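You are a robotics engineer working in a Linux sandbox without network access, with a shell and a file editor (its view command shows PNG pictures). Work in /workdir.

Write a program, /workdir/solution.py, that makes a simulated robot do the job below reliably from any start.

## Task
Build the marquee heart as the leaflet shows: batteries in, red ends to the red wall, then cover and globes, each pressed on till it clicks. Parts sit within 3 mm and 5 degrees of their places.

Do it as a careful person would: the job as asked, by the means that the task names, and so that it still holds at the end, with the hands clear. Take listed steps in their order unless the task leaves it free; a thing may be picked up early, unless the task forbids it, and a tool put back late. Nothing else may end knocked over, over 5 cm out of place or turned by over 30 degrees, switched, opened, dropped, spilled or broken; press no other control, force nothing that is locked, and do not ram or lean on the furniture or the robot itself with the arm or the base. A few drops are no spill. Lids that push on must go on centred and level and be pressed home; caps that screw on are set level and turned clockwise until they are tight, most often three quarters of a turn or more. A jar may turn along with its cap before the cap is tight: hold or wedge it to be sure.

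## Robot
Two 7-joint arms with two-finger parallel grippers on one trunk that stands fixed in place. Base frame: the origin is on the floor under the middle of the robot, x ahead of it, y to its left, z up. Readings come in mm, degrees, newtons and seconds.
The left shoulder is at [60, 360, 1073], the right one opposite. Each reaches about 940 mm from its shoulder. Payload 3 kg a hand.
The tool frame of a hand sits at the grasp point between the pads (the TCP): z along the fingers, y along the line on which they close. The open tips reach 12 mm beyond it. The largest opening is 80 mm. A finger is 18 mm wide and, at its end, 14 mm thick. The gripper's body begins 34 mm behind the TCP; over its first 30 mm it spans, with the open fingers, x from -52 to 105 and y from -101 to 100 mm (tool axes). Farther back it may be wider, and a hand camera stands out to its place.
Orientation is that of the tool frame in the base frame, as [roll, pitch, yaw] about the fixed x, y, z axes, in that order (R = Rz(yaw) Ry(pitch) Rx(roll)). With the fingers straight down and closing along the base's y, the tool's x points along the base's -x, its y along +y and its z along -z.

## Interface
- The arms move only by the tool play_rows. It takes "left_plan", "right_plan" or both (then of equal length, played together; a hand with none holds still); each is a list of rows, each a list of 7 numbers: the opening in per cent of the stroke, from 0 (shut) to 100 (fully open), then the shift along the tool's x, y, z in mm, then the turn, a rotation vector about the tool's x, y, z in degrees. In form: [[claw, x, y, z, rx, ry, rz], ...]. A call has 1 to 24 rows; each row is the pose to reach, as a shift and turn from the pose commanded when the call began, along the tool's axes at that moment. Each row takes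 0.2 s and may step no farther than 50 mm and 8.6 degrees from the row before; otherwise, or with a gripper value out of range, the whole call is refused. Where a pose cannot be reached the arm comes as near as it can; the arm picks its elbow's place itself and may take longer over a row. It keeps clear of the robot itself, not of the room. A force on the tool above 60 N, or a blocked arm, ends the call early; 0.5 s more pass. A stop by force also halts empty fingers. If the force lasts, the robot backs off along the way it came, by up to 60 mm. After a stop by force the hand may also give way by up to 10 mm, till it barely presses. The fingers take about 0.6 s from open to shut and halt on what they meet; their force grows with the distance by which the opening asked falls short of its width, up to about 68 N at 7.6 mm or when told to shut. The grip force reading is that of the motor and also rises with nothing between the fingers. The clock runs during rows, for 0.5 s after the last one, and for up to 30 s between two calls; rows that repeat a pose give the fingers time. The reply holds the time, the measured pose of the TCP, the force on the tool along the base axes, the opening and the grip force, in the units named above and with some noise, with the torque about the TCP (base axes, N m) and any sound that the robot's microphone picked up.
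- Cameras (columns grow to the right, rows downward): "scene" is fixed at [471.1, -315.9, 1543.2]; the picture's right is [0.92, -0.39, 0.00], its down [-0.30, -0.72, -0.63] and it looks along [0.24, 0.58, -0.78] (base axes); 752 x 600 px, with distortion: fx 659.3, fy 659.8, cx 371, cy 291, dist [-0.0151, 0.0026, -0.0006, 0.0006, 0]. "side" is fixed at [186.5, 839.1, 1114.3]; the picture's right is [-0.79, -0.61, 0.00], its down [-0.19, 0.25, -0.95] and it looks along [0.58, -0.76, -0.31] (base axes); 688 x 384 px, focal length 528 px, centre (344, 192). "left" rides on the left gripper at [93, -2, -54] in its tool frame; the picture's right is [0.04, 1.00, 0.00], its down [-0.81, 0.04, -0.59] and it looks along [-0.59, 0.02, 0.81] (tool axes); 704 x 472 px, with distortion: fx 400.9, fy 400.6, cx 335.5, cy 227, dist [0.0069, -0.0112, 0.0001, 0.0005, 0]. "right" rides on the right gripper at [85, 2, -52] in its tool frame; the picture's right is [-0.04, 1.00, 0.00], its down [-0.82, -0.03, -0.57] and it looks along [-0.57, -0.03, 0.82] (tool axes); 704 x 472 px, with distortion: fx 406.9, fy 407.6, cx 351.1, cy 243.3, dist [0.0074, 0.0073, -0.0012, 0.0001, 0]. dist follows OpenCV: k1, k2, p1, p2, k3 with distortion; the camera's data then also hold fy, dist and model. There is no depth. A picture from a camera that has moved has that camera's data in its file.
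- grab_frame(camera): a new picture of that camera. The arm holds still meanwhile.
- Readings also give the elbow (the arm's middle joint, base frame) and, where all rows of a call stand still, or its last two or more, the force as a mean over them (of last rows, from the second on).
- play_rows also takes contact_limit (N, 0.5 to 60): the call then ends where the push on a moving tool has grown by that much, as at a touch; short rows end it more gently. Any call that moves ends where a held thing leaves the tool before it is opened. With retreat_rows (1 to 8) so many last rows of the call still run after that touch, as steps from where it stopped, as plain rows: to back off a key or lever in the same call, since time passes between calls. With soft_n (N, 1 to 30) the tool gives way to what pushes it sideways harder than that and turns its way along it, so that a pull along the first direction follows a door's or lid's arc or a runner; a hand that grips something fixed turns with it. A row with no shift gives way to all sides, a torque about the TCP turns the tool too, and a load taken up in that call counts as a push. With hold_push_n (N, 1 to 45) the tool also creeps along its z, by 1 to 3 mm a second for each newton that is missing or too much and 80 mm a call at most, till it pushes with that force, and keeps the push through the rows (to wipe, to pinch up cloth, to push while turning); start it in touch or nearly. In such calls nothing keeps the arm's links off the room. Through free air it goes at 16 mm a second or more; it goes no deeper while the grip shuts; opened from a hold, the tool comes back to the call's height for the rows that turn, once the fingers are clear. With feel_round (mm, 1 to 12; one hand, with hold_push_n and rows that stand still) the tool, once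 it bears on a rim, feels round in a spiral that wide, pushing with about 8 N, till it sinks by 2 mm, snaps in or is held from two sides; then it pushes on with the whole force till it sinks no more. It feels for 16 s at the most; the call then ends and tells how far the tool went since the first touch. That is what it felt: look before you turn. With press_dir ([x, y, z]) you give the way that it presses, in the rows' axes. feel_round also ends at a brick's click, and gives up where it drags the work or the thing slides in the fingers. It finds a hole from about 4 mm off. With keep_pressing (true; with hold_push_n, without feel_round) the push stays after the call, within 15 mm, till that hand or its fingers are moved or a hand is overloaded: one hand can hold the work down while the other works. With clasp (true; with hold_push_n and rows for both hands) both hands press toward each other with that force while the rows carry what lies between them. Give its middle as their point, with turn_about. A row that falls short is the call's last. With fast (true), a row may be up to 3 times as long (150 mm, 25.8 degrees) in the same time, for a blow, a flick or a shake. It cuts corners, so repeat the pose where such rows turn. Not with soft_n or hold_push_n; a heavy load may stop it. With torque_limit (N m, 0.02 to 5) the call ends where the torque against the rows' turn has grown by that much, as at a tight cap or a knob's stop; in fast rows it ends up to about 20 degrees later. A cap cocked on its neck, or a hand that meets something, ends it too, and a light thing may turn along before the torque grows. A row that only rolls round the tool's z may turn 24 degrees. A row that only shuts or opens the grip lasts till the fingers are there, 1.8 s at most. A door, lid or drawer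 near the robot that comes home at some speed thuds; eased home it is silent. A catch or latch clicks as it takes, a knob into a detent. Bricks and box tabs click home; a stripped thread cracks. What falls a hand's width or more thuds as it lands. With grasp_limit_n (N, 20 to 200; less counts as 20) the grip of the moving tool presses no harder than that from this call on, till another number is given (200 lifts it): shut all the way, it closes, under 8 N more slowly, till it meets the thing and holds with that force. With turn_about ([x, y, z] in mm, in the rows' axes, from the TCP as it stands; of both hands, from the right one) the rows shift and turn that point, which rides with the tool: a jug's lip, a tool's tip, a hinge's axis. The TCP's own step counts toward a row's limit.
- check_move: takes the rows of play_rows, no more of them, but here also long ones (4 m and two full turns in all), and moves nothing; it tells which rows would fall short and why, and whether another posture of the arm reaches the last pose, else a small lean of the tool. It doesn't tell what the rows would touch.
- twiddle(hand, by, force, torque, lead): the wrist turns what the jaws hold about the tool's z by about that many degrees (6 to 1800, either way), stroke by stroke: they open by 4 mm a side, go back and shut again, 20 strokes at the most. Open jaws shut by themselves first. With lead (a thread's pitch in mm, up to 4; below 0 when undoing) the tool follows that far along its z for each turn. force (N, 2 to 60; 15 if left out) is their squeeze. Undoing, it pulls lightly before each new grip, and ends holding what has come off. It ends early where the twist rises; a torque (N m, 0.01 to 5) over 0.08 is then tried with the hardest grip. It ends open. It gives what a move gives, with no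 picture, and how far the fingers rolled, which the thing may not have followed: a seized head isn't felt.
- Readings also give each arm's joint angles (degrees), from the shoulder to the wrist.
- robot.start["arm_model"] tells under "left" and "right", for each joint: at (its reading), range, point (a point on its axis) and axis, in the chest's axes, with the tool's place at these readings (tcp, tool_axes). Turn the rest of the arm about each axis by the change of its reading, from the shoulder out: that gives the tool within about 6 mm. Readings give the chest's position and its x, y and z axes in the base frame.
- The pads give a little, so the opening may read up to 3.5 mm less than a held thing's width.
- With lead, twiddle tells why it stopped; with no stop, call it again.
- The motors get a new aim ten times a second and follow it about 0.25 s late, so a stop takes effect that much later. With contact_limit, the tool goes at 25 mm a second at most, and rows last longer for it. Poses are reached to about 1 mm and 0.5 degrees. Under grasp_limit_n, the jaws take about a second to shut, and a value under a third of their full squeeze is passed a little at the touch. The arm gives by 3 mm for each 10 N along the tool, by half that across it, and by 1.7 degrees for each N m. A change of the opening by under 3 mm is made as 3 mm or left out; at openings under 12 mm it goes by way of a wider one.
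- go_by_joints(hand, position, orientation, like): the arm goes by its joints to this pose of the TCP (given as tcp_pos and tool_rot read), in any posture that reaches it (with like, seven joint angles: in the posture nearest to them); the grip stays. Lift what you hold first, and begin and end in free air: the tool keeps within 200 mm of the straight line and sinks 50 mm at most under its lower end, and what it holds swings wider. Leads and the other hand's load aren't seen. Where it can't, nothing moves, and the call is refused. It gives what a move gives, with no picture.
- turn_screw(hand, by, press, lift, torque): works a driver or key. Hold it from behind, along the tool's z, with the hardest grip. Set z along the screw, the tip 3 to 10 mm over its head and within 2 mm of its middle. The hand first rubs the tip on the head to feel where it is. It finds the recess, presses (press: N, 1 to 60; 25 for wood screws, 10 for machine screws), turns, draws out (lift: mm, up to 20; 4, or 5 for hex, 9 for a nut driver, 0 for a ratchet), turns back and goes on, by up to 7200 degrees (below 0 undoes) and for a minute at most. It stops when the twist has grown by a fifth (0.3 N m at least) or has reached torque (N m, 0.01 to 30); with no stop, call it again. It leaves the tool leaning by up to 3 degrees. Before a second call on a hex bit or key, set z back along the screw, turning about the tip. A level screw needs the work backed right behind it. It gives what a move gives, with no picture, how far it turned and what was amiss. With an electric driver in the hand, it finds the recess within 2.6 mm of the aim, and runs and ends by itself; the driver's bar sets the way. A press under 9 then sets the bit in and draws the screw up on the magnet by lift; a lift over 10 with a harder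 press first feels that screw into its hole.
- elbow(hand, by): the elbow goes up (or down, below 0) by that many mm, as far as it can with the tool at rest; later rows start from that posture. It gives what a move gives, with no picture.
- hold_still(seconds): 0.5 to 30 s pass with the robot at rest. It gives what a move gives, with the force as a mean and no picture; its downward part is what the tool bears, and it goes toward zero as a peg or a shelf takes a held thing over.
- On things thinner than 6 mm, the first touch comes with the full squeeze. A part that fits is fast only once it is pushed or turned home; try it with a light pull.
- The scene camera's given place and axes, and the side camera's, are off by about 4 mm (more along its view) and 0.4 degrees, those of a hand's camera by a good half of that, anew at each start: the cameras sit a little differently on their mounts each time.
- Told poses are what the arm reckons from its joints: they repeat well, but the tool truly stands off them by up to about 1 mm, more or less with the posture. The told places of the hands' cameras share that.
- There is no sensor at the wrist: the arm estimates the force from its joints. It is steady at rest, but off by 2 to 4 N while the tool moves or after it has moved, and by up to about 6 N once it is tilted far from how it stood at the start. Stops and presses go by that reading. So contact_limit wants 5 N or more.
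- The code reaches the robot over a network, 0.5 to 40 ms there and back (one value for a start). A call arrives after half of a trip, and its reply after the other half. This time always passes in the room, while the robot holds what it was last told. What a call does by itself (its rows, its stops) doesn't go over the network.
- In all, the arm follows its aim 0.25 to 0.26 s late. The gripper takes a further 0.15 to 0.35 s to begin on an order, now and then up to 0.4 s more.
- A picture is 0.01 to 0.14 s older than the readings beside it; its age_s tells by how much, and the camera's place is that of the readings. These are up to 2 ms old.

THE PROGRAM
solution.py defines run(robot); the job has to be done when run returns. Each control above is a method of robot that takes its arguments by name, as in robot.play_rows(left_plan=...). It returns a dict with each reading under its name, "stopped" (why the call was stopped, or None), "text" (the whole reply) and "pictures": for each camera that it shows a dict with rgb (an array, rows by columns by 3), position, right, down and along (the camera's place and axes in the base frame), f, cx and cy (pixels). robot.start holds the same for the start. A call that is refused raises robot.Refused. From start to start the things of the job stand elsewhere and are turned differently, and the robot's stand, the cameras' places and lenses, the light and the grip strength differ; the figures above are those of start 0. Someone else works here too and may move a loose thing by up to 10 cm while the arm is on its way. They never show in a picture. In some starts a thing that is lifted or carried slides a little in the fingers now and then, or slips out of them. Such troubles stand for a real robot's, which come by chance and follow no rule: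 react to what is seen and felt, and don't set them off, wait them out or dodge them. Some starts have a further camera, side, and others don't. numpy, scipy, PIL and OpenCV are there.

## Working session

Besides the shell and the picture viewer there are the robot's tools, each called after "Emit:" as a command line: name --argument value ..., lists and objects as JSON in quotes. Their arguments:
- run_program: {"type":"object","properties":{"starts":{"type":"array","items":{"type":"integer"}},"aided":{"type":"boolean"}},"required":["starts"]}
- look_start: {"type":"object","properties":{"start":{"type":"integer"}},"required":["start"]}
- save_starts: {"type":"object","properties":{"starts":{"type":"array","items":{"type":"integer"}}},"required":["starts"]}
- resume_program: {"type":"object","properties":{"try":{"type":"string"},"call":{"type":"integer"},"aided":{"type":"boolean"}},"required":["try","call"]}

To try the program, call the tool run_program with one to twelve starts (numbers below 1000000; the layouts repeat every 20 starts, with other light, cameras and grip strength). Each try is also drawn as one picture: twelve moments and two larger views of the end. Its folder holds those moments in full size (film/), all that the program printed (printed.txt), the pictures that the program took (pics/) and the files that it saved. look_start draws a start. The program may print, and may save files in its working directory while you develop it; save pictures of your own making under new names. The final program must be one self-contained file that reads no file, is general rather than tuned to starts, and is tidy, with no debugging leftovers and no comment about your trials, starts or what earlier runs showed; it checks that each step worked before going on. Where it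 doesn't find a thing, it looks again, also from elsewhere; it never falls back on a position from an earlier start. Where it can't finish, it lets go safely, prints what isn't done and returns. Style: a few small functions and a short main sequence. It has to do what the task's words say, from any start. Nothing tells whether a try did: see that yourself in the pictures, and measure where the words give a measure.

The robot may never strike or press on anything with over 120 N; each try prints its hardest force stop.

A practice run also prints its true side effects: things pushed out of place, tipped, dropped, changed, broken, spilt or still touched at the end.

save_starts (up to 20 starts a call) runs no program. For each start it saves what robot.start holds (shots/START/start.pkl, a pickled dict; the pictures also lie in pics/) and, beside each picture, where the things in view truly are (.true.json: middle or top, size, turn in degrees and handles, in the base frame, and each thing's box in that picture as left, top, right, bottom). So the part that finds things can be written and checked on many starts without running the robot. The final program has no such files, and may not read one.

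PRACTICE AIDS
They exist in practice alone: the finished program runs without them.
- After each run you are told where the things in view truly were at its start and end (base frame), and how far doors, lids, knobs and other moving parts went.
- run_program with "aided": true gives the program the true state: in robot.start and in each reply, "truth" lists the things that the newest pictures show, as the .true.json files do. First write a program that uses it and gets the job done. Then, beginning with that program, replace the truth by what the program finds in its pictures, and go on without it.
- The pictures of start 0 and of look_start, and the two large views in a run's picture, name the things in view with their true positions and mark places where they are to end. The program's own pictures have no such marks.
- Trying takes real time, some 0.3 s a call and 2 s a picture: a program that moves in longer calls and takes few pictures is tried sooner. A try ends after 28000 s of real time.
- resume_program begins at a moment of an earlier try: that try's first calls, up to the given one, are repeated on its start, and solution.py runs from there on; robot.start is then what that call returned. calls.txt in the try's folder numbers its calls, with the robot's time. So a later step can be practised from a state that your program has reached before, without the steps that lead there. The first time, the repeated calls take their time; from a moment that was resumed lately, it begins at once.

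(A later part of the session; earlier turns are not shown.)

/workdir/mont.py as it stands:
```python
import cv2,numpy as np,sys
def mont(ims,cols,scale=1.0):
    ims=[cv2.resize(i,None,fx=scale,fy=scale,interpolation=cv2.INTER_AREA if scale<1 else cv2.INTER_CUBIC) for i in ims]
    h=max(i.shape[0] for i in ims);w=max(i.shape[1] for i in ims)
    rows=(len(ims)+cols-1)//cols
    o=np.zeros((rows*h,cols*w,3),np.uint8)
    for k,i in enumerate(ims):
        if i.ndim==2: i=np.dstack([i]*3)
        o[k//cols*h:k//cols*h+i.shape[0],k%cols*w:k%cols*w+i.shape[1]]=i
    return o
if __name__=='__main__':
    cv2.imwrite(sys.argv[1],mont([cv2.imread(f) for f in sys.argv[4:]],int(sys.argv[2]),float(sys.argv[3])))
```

View /workdir/tmp/a.png

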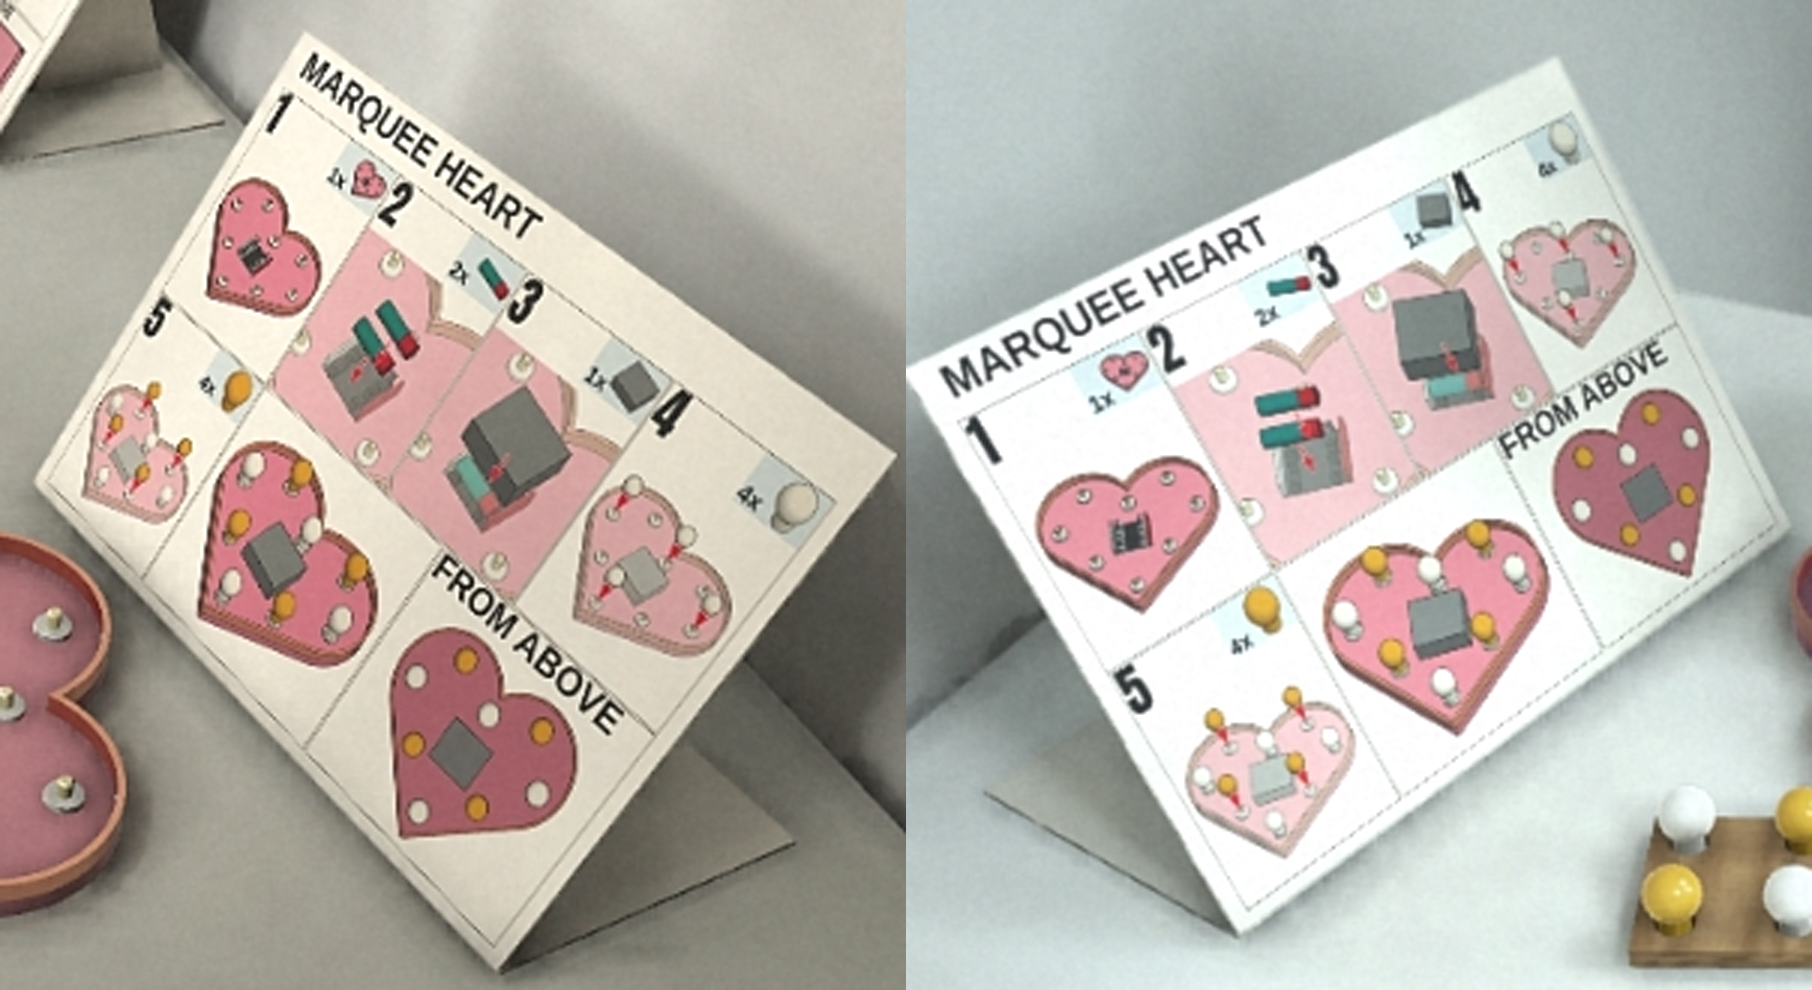

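View /workdir/tmp/b.png

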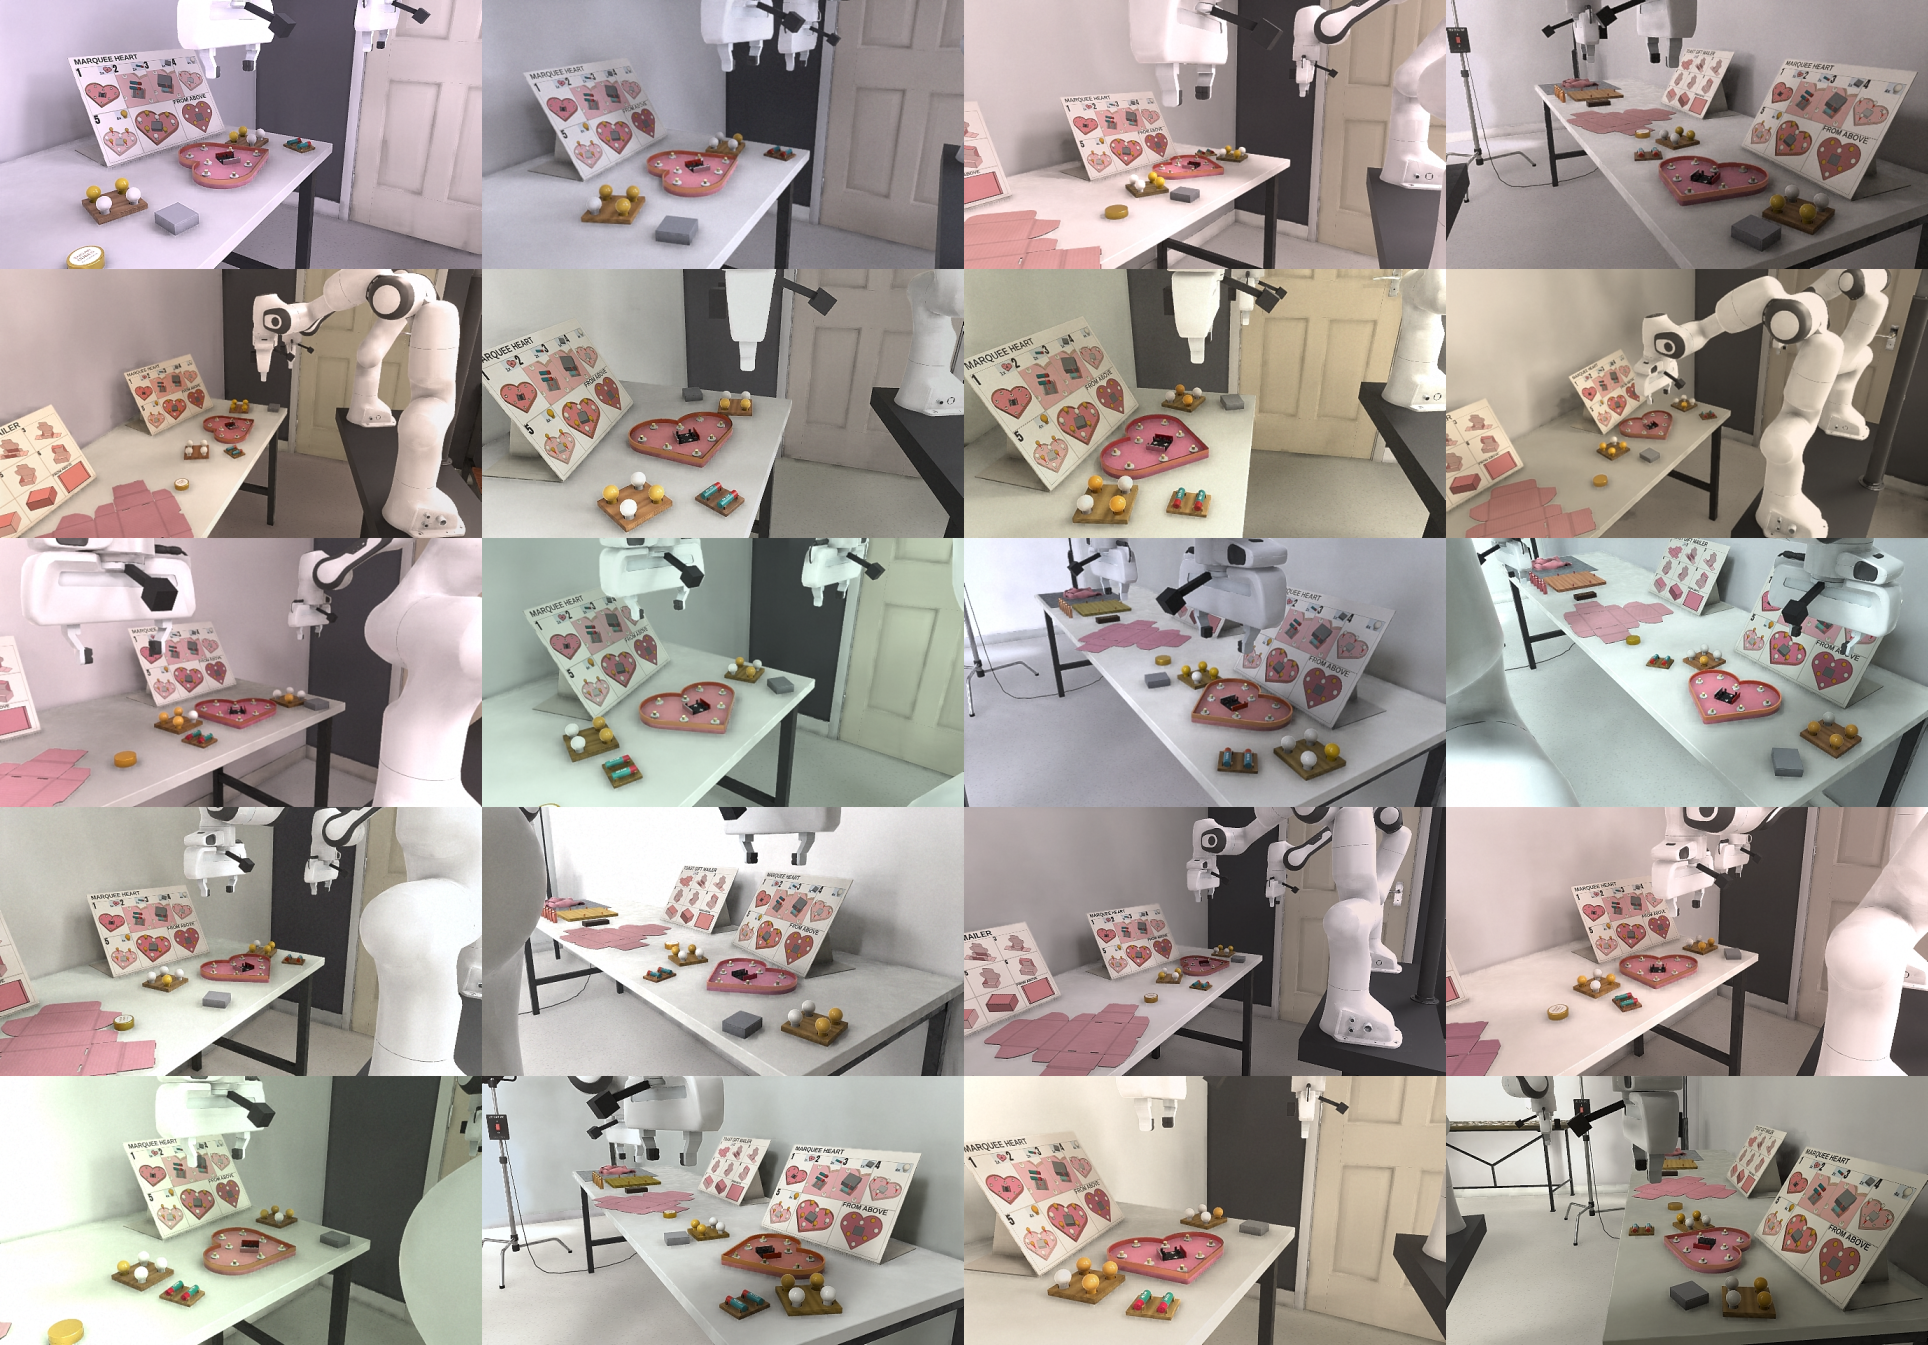

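Emit:
save_starts --starts '[20,21,22,23,24,25,26,27,28,29,30,31,32,33,34,35,36,37,38,39]'

```text
shots/20: start.pkl, pics/000_scene.true.json, pics/000_right.true.json, pics/000_left.true.json, pics/000_side.true.json
shots/21: start.pkl, pics/000_scene.true.json, pics/000_right.true.json, pics/000_left.true.json, pics/000_side.true.json
shots/22: start.pkl, pics/000_scene.true.json, pics/000_right.true.json, pics/000_left.true.json, pics/000_side.true.json
shots/23: start.pkl, pics/000_scene.true.json, pics/000_right.true.json, pics/000_left.true.json, pics/000_side.true.json
shots/24: start.pkl, pics/000_scene.true.json, pics/000_right.true.json, pics/000_left.true.json, pics/000_side.true.json
shots/25: start.pkl, pics/000_scene.true.json, pics/000_right.true.json, pics/000_left.true.json, pics/000_side.true.json
shots/26: start.pkl, pics/000_scene.true.json, pics/000_right.true.json, pics/000_left.true.json, pics/000_side.true.json
shots/27: start.pkl, pics/000_scene.true.json, pics/000_right.true.json, pics/000_left.true.json, pics/000_side.true.json
shots/28: start.pkl, 
shots/29: start.pkl, pics/000_scene.true.json, pics/000_right.true.json, pics/000_left.true.json, pics/000_side.true.json
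shots/30: start.pkl, pics/000_scene.true.json, pics/000_right.true.json, pics/000_left.true.json, pics/000_side.true.json
shots/31: start.pkl, pics/000_scene.true.json, pics/000_right.true.json, pics/000_left.true.json, pics/000_side.true.json
shots/32: start.pkl, pics/000_scene.true.json, pics/000_right.true.json, pics/000_left.true.json, pics/000_side.true.json
shots/33: start.pkl, pics/000_scene.true.json, pics/000_right.true.json, pics/000_left.true.json, pics/000_side.true.json
shots/34: start.pkl, pics/000_scene.true.json, pics/000_right.true.json, pics/000_left.true.json, pics/000_side.true.json
shots/35: start.pkl, pics/000_scene.true.json, pics/000_right.true.json, pics/000_left.true.json, pics/000_side.true.json
shots/36: start.pkl, pics/000_scene.true.json, pics/000_right.true.json, pics/000_left.true.json, pics/000_side.true.json
shots/37: start.pkl, pics/000_scene.true.json, pics/000_right.true.json, pics/000_left.true.json, pics/000_side.true.json
shots/38: start.pkl, pics/000_scene.true.json, pics/000_right.true.json, pics/000_left.true.json, pics/000_side.true.json
shots/39: start.pkl, pics/000_scene.true.json, pics/000_right.true.json, pics/000_left.true.json, pics/000_side.true.json
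```

```bash
cd /workdir; cat > truth.py <<'E'
import json,glob,pickle
def truth(s):
    T={}
    for f in glob.glob(f'shots/{s}/pics/*.true.json'):
        for t in json.load(open(f))['things']:
            T[(t['name'],tuple(t.get('centre',t.get('top',[]))))]=t
    return [T[k] for k in sorted(T)]
def start(s): return pickle.load(open(f'shots/{s}/start.pkl','rb'))
E
python3 - <<'E'
from truth import *
for s in [0,20,1,21,3,23,18,38]:
    d=start(s)
    print(s,d['left_tcp_pos'],d['right_tcp_pos'],list(d['pictures']), d['pictures']['scene']['position'])
    out=[]
    for t in truth(s):
        if 'mailer' in t['name']: continue
        out.append(f"{t['name']} {[int(x) for x in t['centre']]} "+('' if t['name'].endswith('globe') else f"{[int(x) for x in t.get('size',[])]} y{t.get('yaw')}"))
    print('   ','; '.join(out).replace(', ',','))
import numpy as np
from scipy.spatial.transform import Rotation as Ro
for s in range(0,40,3):
    d=start(s)
    for h in ['left','right']:
        R=Ro.from_euler('xyz',d[h+'_tool_rot'],degrees=True).as_matrix();p=d['pictures'][h]
        print(s,h,d[h+'_tool_rot'],(R.T@(p['position']-d[h+'_tcp_pos'])).round(0),(R.T@p['along']).round(2),p['f'],p['rgb'].shape,d['chest position'][2],end=' | ')
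    print()
E
```

```text
0 [569.1, 363.0, 1034.6] [480.5, -69.9, 1047.6] ['scene', 'right', 'left', 'side'] [ 471.1 -315.9 1543.2]
    battery [651,-70,758] [48,14,14] y-105.0; battery [689,-80,758] [48,14,14] y-105.0; battery cover [652,427,755] [63,55,22] y-7.0; battery rest [670,-75,751] [57,76,15] y-105.0; globe holder [799,460,749] [99,99,11] y-104.0; gold globe [820,425,769] ; gold globe [834,482,769] ; gold globe [835,24,769] ; gold globe [844,-34,769] ; marquee heart [754,145,757] [266,233,26] y-27.0; sugar tin [671,598,754] [54,54,20] y-85.0; white globe [763,438,769] ; white globe [777,14,769] ; white globe [777,496,769] ; white globe [786,-44,769] 
20 [289.2, 711.6, 1061.6] [427.1, -563.8, 1032.4] ['scene', 'right', 'left', 'side'] [ 296.  1396.9 1651.5]
    battery [651,-70,758] [48,14,14] y-105.0; battery [689,-80,758] [48,14,14] y-105.0; battery cover [652,427,755] [63,55,22] y-7.0; gold globe [820,425,769] ; gold globe [834,482,769] ; gold globe [835,24,769] ; gold globe [844,-34,769] ; white globe [763,438,769] ; white globe [777,14,769] ; white globe [777,496,769] ; white globe [786,-44,769] 
1 [516.1, 295.3, 1063.3] [547.1, -90.1, 1020.3] ['scene', 'right', 'left', 'side'] [ 591.2 -357.1 1633.1]
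    battery [565,-93,760] [49,14,14] y81.0; battery [607,-99,760] [49,14,14] y81.0; battery cover [592,401,756] [65,57,23] y18.0; battery rest [586,-96,752] [59,78,15] y81.0; globe holder [754,-65,751] [102,102,12] y-76.0; globe holder [762,394,751] [102,102,12] y-65.0; gold globe [721,408,770] ; gold globe [731,-102,770] ; gold globe [747,353,770] ; gold globe [802,379,770] ; marquee heart [727,126,758] [274,240,26] y-31.0; white globe [717,-43,770] ; white globe [776,-29,770] ; white globe [776,434,770] ; white globe [790,-88,770] 
21 [615.6, 325.3, 1046.9] [614.8, -200.2, 1032.3] ['scene', 'right', 'left', 'side'] [1022.4 1029.6 1637. ]
    battery [565,-93,760] [49,14,14] y81.0; battery [607,-99,760] [49,14,14] y81.0; battery cover [592,401,756] [65,57,23] y18.0; battery rest [586,-96,752] [59,78,15] y81.0; globe holder [754,-66,751] [102,102,12] y-76.0; globe holder [762,393,751] [102,102,12] y-65.0; gold globe [721,408,770] ; gold globe [731,-102,770] ; gold globe [747,353,770] ; gold globe [802,379,770] ; marquee heart [727,126,758] [274,240,26] y-31.0; sugar tin [626,633,754] [49,49,19] y-113.0; white globe [717,-43,770] ; white globe [776,-29,770] ; white globe [776,434,770] ; white globe [790,-88,770] 
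3 [504.7, 372.6, 1031.5] [575.3, -43.6, 1052.8] ['scene', 'right', 'left', 'side'] [1160.2 -254.5 1507.1]
    battery [626,328,762] [50,14,14] y-103.0; battery [666,318,762] [50,14,14] y-103.0; battery cover [699,-162,759] [65,57,23] y-68.0; battery rest [646,323,755] [59,79,15] y-103.0; globe holder [770,415,753] [103,103,12] y-75.0; globe holder [820,-126,753] [103,103,12] y-64.0; gold globe [779,-112,773] ; gold globe [791,453,773] ; gold globe [806,-166,773] ; gold globe [808,394,773] ; marquee heart [713,82,761] [276,242,27] y-48.0; sugar tin [688,536,757] [53,53,19] y-143.0; white globe [732,436,773] ; white globe [749,377,773] ; white globe [834,-85,773] ; white globe [861,-140,773] 
23 [538.6, 363.3, 1022.2] [430.4, -557.6, 1079.2] ['scene', 'right', 'left', 'side'] [ 473.5 -915.  1455.7]
    battery [626,328,762] [50,14,14] y-103.0; battery [666,318,762] [50,14,14] y-103.0; battery cover [699,-162,759] [65,57,23] y-68.0; battery rest [646,323,755] [59,79,15] y-103.0; globe holder [770,415,753] [103,103,12] y-75.0; gold globe [779,-112,773] ; gold globe [791,453,773] ; gold globe [806,-166,773] ; gold globe [808,394,773] ; sugar tin [688,536,757] [53,53,19] y-143.0; white globe [732,436,773] ; white globe [749,377,773] ; white globe [834,-85,773] ; white globe [861,-140,773] 
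18 [657.7, 2.7, 1052.5] [425.2, -520.7, 1007.8] ['scene', 'right', 'left', 'side'] [  340.9 -1014.8  1788.6]
    battery [638,45,756] [49,14,14] y93.0; battery [679,47,756] [49,14,14] y93.0; battery cover [544,-409,753] [65,57,23] y162.0; battery rest [659,46,749] [59,78,15] y-87.0; globe holder [700,-456,747] [102,102,12] y-113.0; globe holder [810,4,747] [102,102,12] y-95.0; gold globe [660,-472,767] ; gold globe [777,-23,767] ; gold globe [783,37,767] ; gold globe [838,-28,767] ; marquee heart [697,-155,754] [274,240,26] y-146.0; sugar tin [749,273,750] [54,54,18] y-151.0; white globe [684,-416,767] ; white globe [716,-495,767] ; white globe [740,-440,767] ; white globe [843,32,767] 
38 [631.5, 36.2, 986.8] [235.6, -741.2, 1001.2] ['scene', 'right', 'left', 'side'] [ 435.4 -962.6 1693.9]
    battery [638,45,756] [49,14,14] y93.0; battery [679,47,756] [49,14,14] y93.0; battery cover [544,-409,753] [65,57,23] y162.0; battery rest [659,46,749] [59,78,15] y-87.0; globe holder [810,4,747] [102,102,12] y-95.0; gold globe [660,-472,767] ; gold globe [777,-23,767] ; gold globe [783,37,767] ; gold globe [838,-28,767] ; marquee heart [697,-155,754] [274,240,26] y-146.0; sugar tin [749,273,750] [54,54,18] y-151.0; white globe [684,-416,767] ; white globe [716,-495,767] ; white globe [740,-440,767] ; white globe [843,32,767] 
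0 left [180.0, 0.0, 180.0] [ 93.  -2. -54.] [-0.59  0.03  0.81] 400.9 (472, 704, 3) 1072.8 | 0 right [-180.0, 0.2, 179.8] [ 85.   1. -52.] [-0.57 -0.03  0.82] 406.9 (472, 704, 3) 1072.8 | 
3 left [180.0, 0.0, -179.9] [ 89.  -5. -50.] [-0.62 -0.07  0.78] 379.3 (472, 704, 3) 1073.0 | 3 right [180.0, 0.0, -180.0] [ 86.   4. -52.] [-0.52 -0.01  0.85] 374.8 (472, 704, 3) 1073.0 | 
6 left [-179.9, -0.1, -179.9] [ 89.   5. -50.] [-0.51 -0.05  0.86] 326.4 (472, 704, 3) 1072.9 | 6 right [-180.0, -0.2, -179.7] [ 87.   4. -49.] [-0.59 -0.01  0.8 ] 417.9 (472, 704, 3) 1072.9 | 
9 left [-180.0, 0.0, -180.0] [ 89.  -4. -55.] [-0.5  -0.02  0.86] 353.4 (472, 704, 3) 1073.1 | 9 right [180.0, 0.0, -179.9] [ 94.   3. -52.] [-0.49 -0.05  0.87] 386.7 (472, 704, 3) 1073.1 | 
12 left [180.0, 0.0, -180.0] [ 89.  -2. -50.] [-0.59  0.03  0.81] 394.6 (472, 704, 3) 1073.0 | 12 right [180.0, 0.0, -179.9] [ 85.   0. -52.] [-0.52 -0.02  0.85] 402.4 (472, 704, 3) 1073.0 | 
15 left [-179.9, -0.1, 179.9] [ 91.   5. -53.] [-0.53 -0.01  0.85] 395.7 (472, 704, 3) 1073.2 | 15 right [-179.9, 0.0, -179.9] [ 91.   1. -51.] [-0.53 -0.05  0.85] 338.1 (472, 704, 3) 1073.2 | 
18 left [-180.0, 0.0, -180.0] [ 92.   6. -50.] [-0.6  -0.04  0.8 ] 375.8 (472, 704, 3) 1073.1 | 18 right [180.0, 0.3, 179.9] [ 85.  -0. -49.] [-0.63 -0.    0.78] 337.3 (472, 704, 3) 1073.1 | 
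21 left [180.0, 0.0, 180.0] [ 88.  -2. -50.] [-0.53  0.06  0.85] 338.0 (472, 704, 3) 1072.9 | 21 right [179.9, 0.1, 179.9] [ 90.   4. -54.] [-0.52  0.07  0.85] 418.5 (472, 704, 3) 1072.9 | 
24 left [180.0, -0.1, 179.9] [ 83.  -4. -50.] [-0.62 -0.01  0.78] 417.6 (472, 704, 3) 1072.9 | 24 right [-180.0, 0.0, -179.9] [ 85.  -2. -49.] [-0.62  0.    0.78] 404.3 (472, 704, 3) 1072.9 | 
27 left [180.0, 0.0, 180.0] [ 86.   4. -53.] [-0.54  0.03  0.84] 390.0 (472, 704, 3) 1072.9 | 27 right [180.0, 0.0, 179.9] [ 86.  -4. -50.] [-0.51 -0.07  0.86] 329.2 (472, 704, 3) 1072.9 | 
30 left [-180.0, -0.1, -180.0] [ 86.   0. -49.] [-0.53  0.02  0.85] 392.2 (472, 704, 3) 1073.0 | 30 right [180.0, 0.0, -180.0] [ 91.  -2. -54.] [-0.52  0.01  0.86] 406.6 (472, 704, 3) 1073.0 | 
33 left [179.9, 0.0, 180.0] [ 85.   2. -53.] [-0.53 -0.01  0.85] 393.9 (472, 704, 3) 1072.9 | 33 right [180.0, 0.1, -179.9] [ 89.   1. -52.] [-0.62  0.04  0.78] 340.6 (472, 704, 3) 1072.9 | 
36 left [-180.0, 0.0, -180.0] [ 86.  -0. -49.] [-0.61  0.03  0.8 ] 350.5 (472, 704, 3) 1072.9 | 36 right [180.0, 0.0, -179.9] [ 86.  -5. -52.] [-0.56  0.05  0.83] 342.8 (472, 704, 3) 1072.9 | 
39 left [180.0, 0.0, 179.9] [ 95.  -1. -54.] [-0.5   0.03  0.86] 369.7 (472, 704, 3) 1072.9 | 39 right [180.0, -0.1, -180.0] [ 87.   5. -50.] [-0.55  0.02  0.84] 330.3 (472, 704, 3) 1072.9 | 
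```

```bash
cd /workdir; mkdir -p dev; cat > dev/base0.py <<'E'
import numpy as np, cv2, pickle
from scipy.spatial.transform import Rotation as Ro

def tool_axes(heading, lean=0.0):
    """heading: direction (deg) in which the camera side (tool x) points; lean>0 raises the camera side."""
    return (Ro.from_euler('z', heading, degrees=True) * Ro.from_euler('y', -lean, degrees=True) * Ro.from_euler('x', 180, degrees=True)).as_matrix()

class Arm:
    def __init__(s, robot, side, st):
        s.robot, s.side, s.st = robot, side, st
        s.claw = min(100, st['r'][side+'_grip_width']/0.8)
    def get(s, k): return np.array(s.st['r'][s.side+'_'+k], float)
    @property
    def pos(s): return s.get('tcp_pos')
    @property
    def rot(s): return Ro.from_euler('xyz', s.get('tool_rot'), degrees=True).as_matrix()
    def play(s, rows, **kw):
        r = s.robot.play_rows(**{s.side+'_plan': [[float(v) for v in row] for row in rows]}, **kw)
        s.st['r'] = r
        return r
    def move(s, pos, rot=None, step=35, **kw):
        rot = s.rot if rot is None else rot
        while True:
            d = s.rot.T @ (np.asarray(pos, float) - s.pos)
            w = Ro.from_matrix(s.rot.T @ rot).as_rotvec(degrees=True)
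            n = int(max(1, np.ceil(np.linalg.norm(d)/step), np.ceil(np.linalg.norm(w)/8)))
            r = s.play([[s.claw, *(d*k/n), *(w*k/n)] for k in range(1, min(n, 24)+1)], **kw)
            if n <= 24 or r['stopped']: return r
    def grip(s, mm, **kw):
        s.claw = mm/0.8
        return s.play([[s.claw,0,0,0,0,0,0]], **kw)
    def look(s, cam=None):
        cam = cam or s.side
        r = s.robot.grab_frame(camera=cam)
        return r['pictures'][cam], r
    def show(s, tag=''):
        r = s.st['r']
        print(tag, 't', r['t'], s.pos, s.get('tool_rot'), 'F', s.get('wrist_force'), 'T', s.get('ft_torque'), 'w', s.get('grip_width'), s.get('grip_force'), 'q', s.get('joint angles'), r['stopped'], {k:v for k,v in r.items() if k not in ('t','text','pictures','stopped','truth','arm_model') and not k.startswith(('left_','right_','chest'))})
E
cat dev/base0.py > solution.py; cat >> solution.py <<'E'
def run(robot):
    st = {'r': robot.start}
    L, R = Arm(robot,'left',st), Arm(robot,'right',st)
    r = L.move([400, 400, 1050]); print(r['text']); print(r.keys(), r['pictures'].keys())
    def snap(a, pos, rot):
        a.move(pos, rot); a.show(); p, r = a.look(); return r
    r = snap(R, [668,-207,900], tool_axes(180)); print(r['text'], r.keys())
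    snap(R, [668,-207,810], tool_axes(180))
    snap(R, [640,-207,810], tool_axes(180, 20))
    snap(R, [668,-207,800], tool_axes(215))
    snap(R, [668,-207,800], tool_axes(305))
    snap(R, [668,-207,800], tool_axes(375))
    snap(R, [720,-200,800], tool_axes(375, 30))
    R.look('side'); R.look('scene')
    snap(R, [780,-180,900], tool_axes(375, 30))
    snap(R, [720,-438,800], tool_axes(360, 30))
    snap(R, [662,-438,800], tool_axes(360, 0))
    snap(R, [662,-438,850], tool_axes(270, 0))
    snap(R, [485,-454,790], tool_axes(180, 0))
    R.move([400,-400,1000])
    snap(L, [631,14,900], tool_axes(180))
    snap(L, [631,14,790], tool_axes(180))
    snap(L, [631,14,780], tool_axes(133))
    snap(L, [631,14,790], tool_axes(43))
    L.move([631,14,1000], tool_axes(150))
    snap(L, [750,-100,1000], tool_axes(160,-20))
E
```

```text
(no output)
```

Emit:
run_program --starts '[4]' --aided true

```text
start 4: the program ran to its end; ended at 44 s after 39 calls; force stops 0; side effects: none; picture: runs/003_start4/film.png
truly, at the start (base frame, mm): battery middle [618.0, 28.0, 745.0], turned -137.0 degrees; battery middle [645.0, -1.0, 745.0], turned -137.0 degrees; battery cover middle [485.0, -454.0, 741.0], turned 81.0 degrees; white globe middle [748.0, 53.0, 755.0], turned -92.0 degrees; white globe middle [760.0, -4.0, 755.0], turned -25.0 degrees; white globe middle [806.0, 65.0, 755.0], turned -39.0 degrees; white globe middle [817.0, 7.0, 755.0], turned -91.0 degrees; gold globe middle [632.0, -410.0, 755.0], turned 20.0 degrees; gold globe middle [634.0, -468.0, 755.0], turned 17.0 degrees; gold globe middle [691.0, -408.0, 755.0], turned -31.0 degrees; gold globe middle [693.0, -466.0, 755.0], turned -35.0 degrees; battery rest middle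 [631.0, 14.0, 738.0], turned -137.0 degrees; globe holder middle [662.0, -438.0, 736.0], turned -88.0 degrees; marquee heart middle [668.0, -207.0, 743.0], turned -55.0 degrees; globe holder middle [783.0, 30.0, 736.0], turned -79.0 degrees
truly, at the end (base frame, mm): battery middle [618.0, 28.0, 745.0], turned -137.0 degrees; battery middle [645.0, -1.0, 745.0], turned -137.0 degrees; battery cover middle [485.0, -454.0, 741.0], turned 81.0 degrees; white globe middle [748.0, 53.0, 755.0], turned -92.0 degrees; white globe middle [760.0, -4.0, 755.0], turned -25.0 degrees; white globe middle [806.0, 65.0, 755.0], turned -39.0 degrees; white globe middle [817.0, 7.0, 755.0], turned -91.0 degrees; gold globe middle [632.0, -410.0, 755.0], turned 20.0 degrees; gold globe middle [634.0, -468.0, 755.0], turned 17.0 degrees; gold globe middle [691.0, -408.0, 755.0], turned -31.0 degrees; gold globe middle [693.0, -466.0, 755.0], turned -35.0 degrees; marquee heart middle [668.0, -207.0, 743.0], turned -55.0 degrees; globe holder middle [783.0, 30.0, 736.0], turned -79.0 degrees; battery rest middle [631.0, 14.0, 738.0], turned -137.0 degrees; leaflet middle [992.0, -328.0, 863.0], turned -120.0 degrees; globe holder middle [662.0, -438.0, 736.0], turned -88.0 degrees
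truly, parts that move: pink mailer right front ear turns from 90 (shut) to 0 (open) degrees: -0 at the start, -0 to -0 on the way, -0 at the end; pink mailer front wall turns from 90 (shut) to 0 (open) degrees: 0 at the start, 0 to 0 on the way, 0 at the end
t the tool's z of": [330.0, -60.0]}
 t 16.5 [ 720.5 -199.   800.3] [179.9 -30.   14.9] F [-1.1  0.2 -0.3] T [-0.08 -0.1  -0.05] w 79.9 0.1 q [ -16.1   47.2   24.9  105.   -82.5    9.1 -118.1] None {"right joints allow a turn about the tool's z of": [360.0, -90.0]}
 t 17.9 [ 779.7 -180.7  899.8] [179.9 -29.8  14.9] F [-0.4 -1.4  1.3] T [-0.01 -0.01  0.09] w 79.9 0.0 q [ -22.4   45.7   38.9   98.7  -61.    22.3 -141.3] None {"right joints allow a turn about the tool's z of": [340.0, -70.0]}
 t 20.3 [ 721.8 -437.6  799.7] [-179.8  -30.2    0.3] F [-1.1  0.   0.9] T [-0.06 -0.13  0.02] w 79.9 0.0 q [ -33.7   45.1   19.8  108.   -77.2    2.3 -126.7] None {"right joints allow a turn about the tool's z of": [360.0, -80.0]}
 t 21.8 [ 661.4 -438.2  799.6] [179.8   0.   -0.2] F [ 2.  -1.3  0.1] T [0.12 0.22 0.01] w 79.9 0.0 q [ -47.6   44.4   41.2  111.2  -44.3   41.5 -159.1] None {"right joints allow a turn about the tool's z of": [340.0, -60.0]}
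 t 24.8 [ 662.5 -437.7  849.8] [179.8   0.4 -90. ] F [-0.1  0.1 -0.1] T [ 0.07  0.02 -0.11] w 79.9 0.0 q [-37.2  32.6  30.6 113.5 -24.4  40.6 -81.6] None {"right joints allow a turn about the tool's z of": [250.0, -150.0]}
 t 27.7 [ 485.1 -454.8  789.8] [-179.9    0.4  179.7] F [ 1.5 -0.6 -0.8] T [0.   0.21 0.01] w 79.9 0.0 q [-25.   18.    9.9 148.3 -12.8  13.9  -2.9] None {"right joints allow a turn about the tool's z of": [180.0, -240.0]}
 t 33.0 [630.9  14.  899.8] [ 1.799e+02 -1.000e-01  1.800e+02] F [-0.8  0.4  1.1] T [-0.09 -0.06  0.06] w 79.9 0.1 q [30.3 31.9  1.  99.3 -0.8 49.  31.7] None {"left joints allow a turn about the tool's z of": [270.0, -110.0]}
 t 34.4 [631.1  13.7 790. ] [180.   0. 180.] F [-2.7 -0.4  1.2] T [-0.05 -0.2   0.  ] w 79.9 0.1 q [31.7 43.3 -0.5 98.3  0.5 38.5 30.9] None {"left joints allow a turn about the tool's z of": [270.0, -110.0]}
 t 36.3 [631.4  13.6 779.9] [-179.9    0.2  132.9] F [-0.5 -0.9 -0.1] T [ 0.1  -0.02 -0.05] w 79.9 0.1 q [ 23.3  44.9   8.6  97.9  -9.7  37.7 -10. ] None {"left joints allow a turn about the tool's z of": [220.0, -160.0]}
 t 39.3 [630.3  14.7 790.5] [-179.8   -0.3   42.8] F [-1.4  0.1 -0.2] T [ 0.09 -0.18 -0.09] w 79.9 0.1 q [  8.5  46.9  25.3  97.4 -28.3  42.2 -89.1] None {"left joints allow a turn about the tool's z of": [130.0, -250.0]}
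 t 44.2 [749.7 -99.2 999.6] [-179.9   19.8  160.2] F [-1.9 -0.1 -0.4] T [-0.14 -0.24 -0.07] w 79.9 0.1 q [ 29.8  48.    7.5  62.8 -13.2  50.7  20.7] None {"left joints allow a turn about the tool's z of": [240.0, -110.0]}
```

```bash
cd /workdir; ls runs/003_start4 runs/003_start4/pics | head -80 | tr '\n' ' '; head -c 3800 runs/003_start4/printed.txt; head -5 runs/003_start4/calls.txt | cut -c1-300
```

```text
runs/003_start4: calls.txt film film.png pics printed.txt solution.py  runs/003_start4/pics: 000_left.json 000_left.png 000_right.json 000_right.png 000_scene.json 000_scene.png 000_side.json 000_side.png 004_right.json 004_right.png 006_right.json 006_right.png 008_right.json 008_right.png 010_right.json 010_right.png 013_right.json 013_right.png 015_right.json 015_right.png 017_right.json 017_right.png 018_side.json 018_side.png 019_scene.json 019_scene.png 021_right.json 021_right.png 023_right.json 023_right.png 026_right.json 026_right.png 028_right.json 028_right.png 031_right.json 031_right.png 035_left.json 035_left.png 037_left.json 037_left.png 039_left.json 039_left.png 042_left.json 042_left.png 045_left.json 045_left.png t: 3.0
left_tcp_pos: [399.2, 399.7, 1050.0]
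left_tool_rot: [-179.8, 0.1, 180.0]
left_wrist_force: [-0.2, -1.3, -0.3]
left_ft_torque: [0.34, -0.16, 0.07]
left_grip_width: 79.9
left_grip_force: 0.1
left_joint angles: [10.5, -37.8, -16.6, 155.9, -11.3, 61.1, 2.7]
left_elbow: [-64.8, 407.1, 1371.0]
right_tcp_pos: [411.1, -432.7, 988.9]
right_tool_rot: [180.0, 0.0, -179.8]
right_wrist_force: [0.3, -0.4, -0.9]
right_ft_torque: [-0.08, -0.02, -0.11]
right_grip_width: 79.9
right_grip_force: 0.0
right_joint angles: [-13.9, -27.0, 2.3, 159.0, 1.4, 47.9, -12.9]
right_elbow: [-7.0, -339.9, 1391.9]
left joints allow a turn about the tool's z of: [260.0, -180.0]
chest position: [-0.0, -0.1, 1073.1]
chest axes: [[1.0, 0.0, 0.0], [0.0, 1.0, 0.0002], [0.0, -0.0002, 1.0]]
dict_keys(['stopped', 'text', 't', 'left_tcp_pos', 'left_tool_rot', 'left_wrist_force', 'left_ft_torque', 'left_grip_width', 'left_grip_force', 'left_joint angles', 'left_elbow', 'right_tcp_pos', 'right_tool_rot', 'right_wrist_force', 'right_ft_torque', 'right_grip_width', 'right_grip_force', 'right_joint angles', 'right_elbow', "left joints allow a turn about the tool's z of", 'chest position', 'chest axes', 'truth', 'pictures']) dict_keys([])
 t 5.7 [ 668.2 -207.4  900.2] [-179.9   -0.2 -179.8] F [-1.6  0.   0. ] T [-0.04 -0.2   0.  ] w 79.9 0.0 q [  1.3  26.3  13.6 109.5  -8.5  45.3  19.4] None {"right joints allow a turn about the tool's z of": [140.0, -250.0]}
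taken dict_keys(['stopped', 'text', 'taken', 'truth', 'pictures'])
 t 6.9 [ 668.5 -206.6  809.5] [-180.     0.3  179.7] F [-2.3 -0.8  2.1] T [ 0.06 -0.21 -0.08] w 79.9 0.0 q [  3.4  36.1  11.  109.3 -11.3  35.4  21.8] None {"right joints allow a turn about the tool's z of": [140.0, -260.0]}
 t 8.0 [ 639.3 -206.9  810. ] [ 179.8  -19.8 -179.7] F [-0.2 -1.1  0.7] T [ 0.23 -0.07 -0.16] w 79.9 0.1 q [ 1.2 40.7 14.1 98.1 -5.1 61.6 16.5] None {"right joints allow a turn about the tool's z of": [130.0, -250.0]}
 t 9.6 [ 668.4 -206.8  800.4] [ 179.8   -0.3 -144.9] F [-3.5  0.1  1.2] T [-0.07 -0.38 -0.02] w 79.9 0.1 q [ -2.4  38.2  16.9 108.3 -17.6  36.3  -9.7] None {"right joints allow a turn about the tool's z of": [170.0, -220.0]}
 t 12.6 [ 667.4 -207.8  799.8] [-179.9   -0.2  -55.1] F [-1.8 -0.7 -0.2] T [ 0.08 -0.26 -0.02] w 79.9 0.1 q [-17.6  43.   33.  107.6 -35.7  39.9 -88.4] None {"right joints allow a turn about the tool's z of": [260.0, -130.0]}
 t 15.0 [ 668.  -206.8  799.7] [-1.798e+02  1.000e-01  1.490e+01] F [-1.5 -1.3  1.5] T [ 0.07 -0.18 -0.06] w 79.9 0.1 q [ -27.5   49.3   44.7  105.9  -47.7   45.8 -152. ] None {"right joints allow a turn about the tool's z of": [330.0, -60.0]}
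 t 16.5 [ 720.5 -199.   800.3] [179.9 -30.   14.9] F [-1.1  0.2 -0.3] T [-0.08 -0.1  -0.05] w 79.9 0.1 q [ -16.1   47.2   24.9  105.   -82.5    9.1 -118.1] None {"right joints allow a turn about the tool's z of": [360.0, -90.0]}
 t 17.9 [ 779.7 -180.7  899.8] [179.9 -29.8  14.9] F [-0.4 -1.4  1.3] T [-0.01 -0.01  0.09] w 79.9 0.0 q [ -22.4   45.7   38.9   98.7  -61.    22.3 -141.3] None {"right joints allow a turn about the tool's z of": [340.0, -70.0]}
 t 20.3 [ 721.8 -437.6  799.7] [-179.8  -30.2    0.3] F [-1.1  0.   0.9] T [-0.06 -0.13  0.02] w 79.9 0.0 q [ -33.7   45.1   19.8  108.   -77.2    2.3 -126.7] None {"right joints allow a turn about the tool's z of": [360.0, -80.0]}
 t 21.8 [ 661.4 -438.2  799.6] [179.8   0.   -0.2] F [ 2.  -1.3  0.1] T [0.12 0.22 0.01] w 79.9 0.0 q [ -47.6   44.4   41.2  111.2  -44.3   41.5 -159.1] None {"right joints allow a turn about the tool's z of": [340.0, -60.0]}
 t 24.8 [ 662.5 -437.7  849.8] [179.8   0.4 -90. ] F [-0.1  0.1 -0.1] T [ 0.07  0.02 -0.11] w 79.9 0.0 q [-37.2  32.6  30.6 113.5 -24.4  40.6 -81.6] None {"right joints allow a turn about the tool's z of": [250.0, -150.0]}
 t 27.7 [ 485.1 -1 3.0 s play_rows
2 5.7 s play_rows
3 5.7 s grab_frame
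4 6.9 s play_rows
5 6.9 s grab_frame
```

```bash
cd /workdir; P=runs/003_start4/pics; python3 mont.py tmp/a.png 2 1.35 $P/{004,006,010,013,015,017}_right.png;  python3 mont.py tmp/b.png 2 1.35 $P/{023,026,031}_right.png $P/{037,039,045}_left.png
```

```text
(no output)
```

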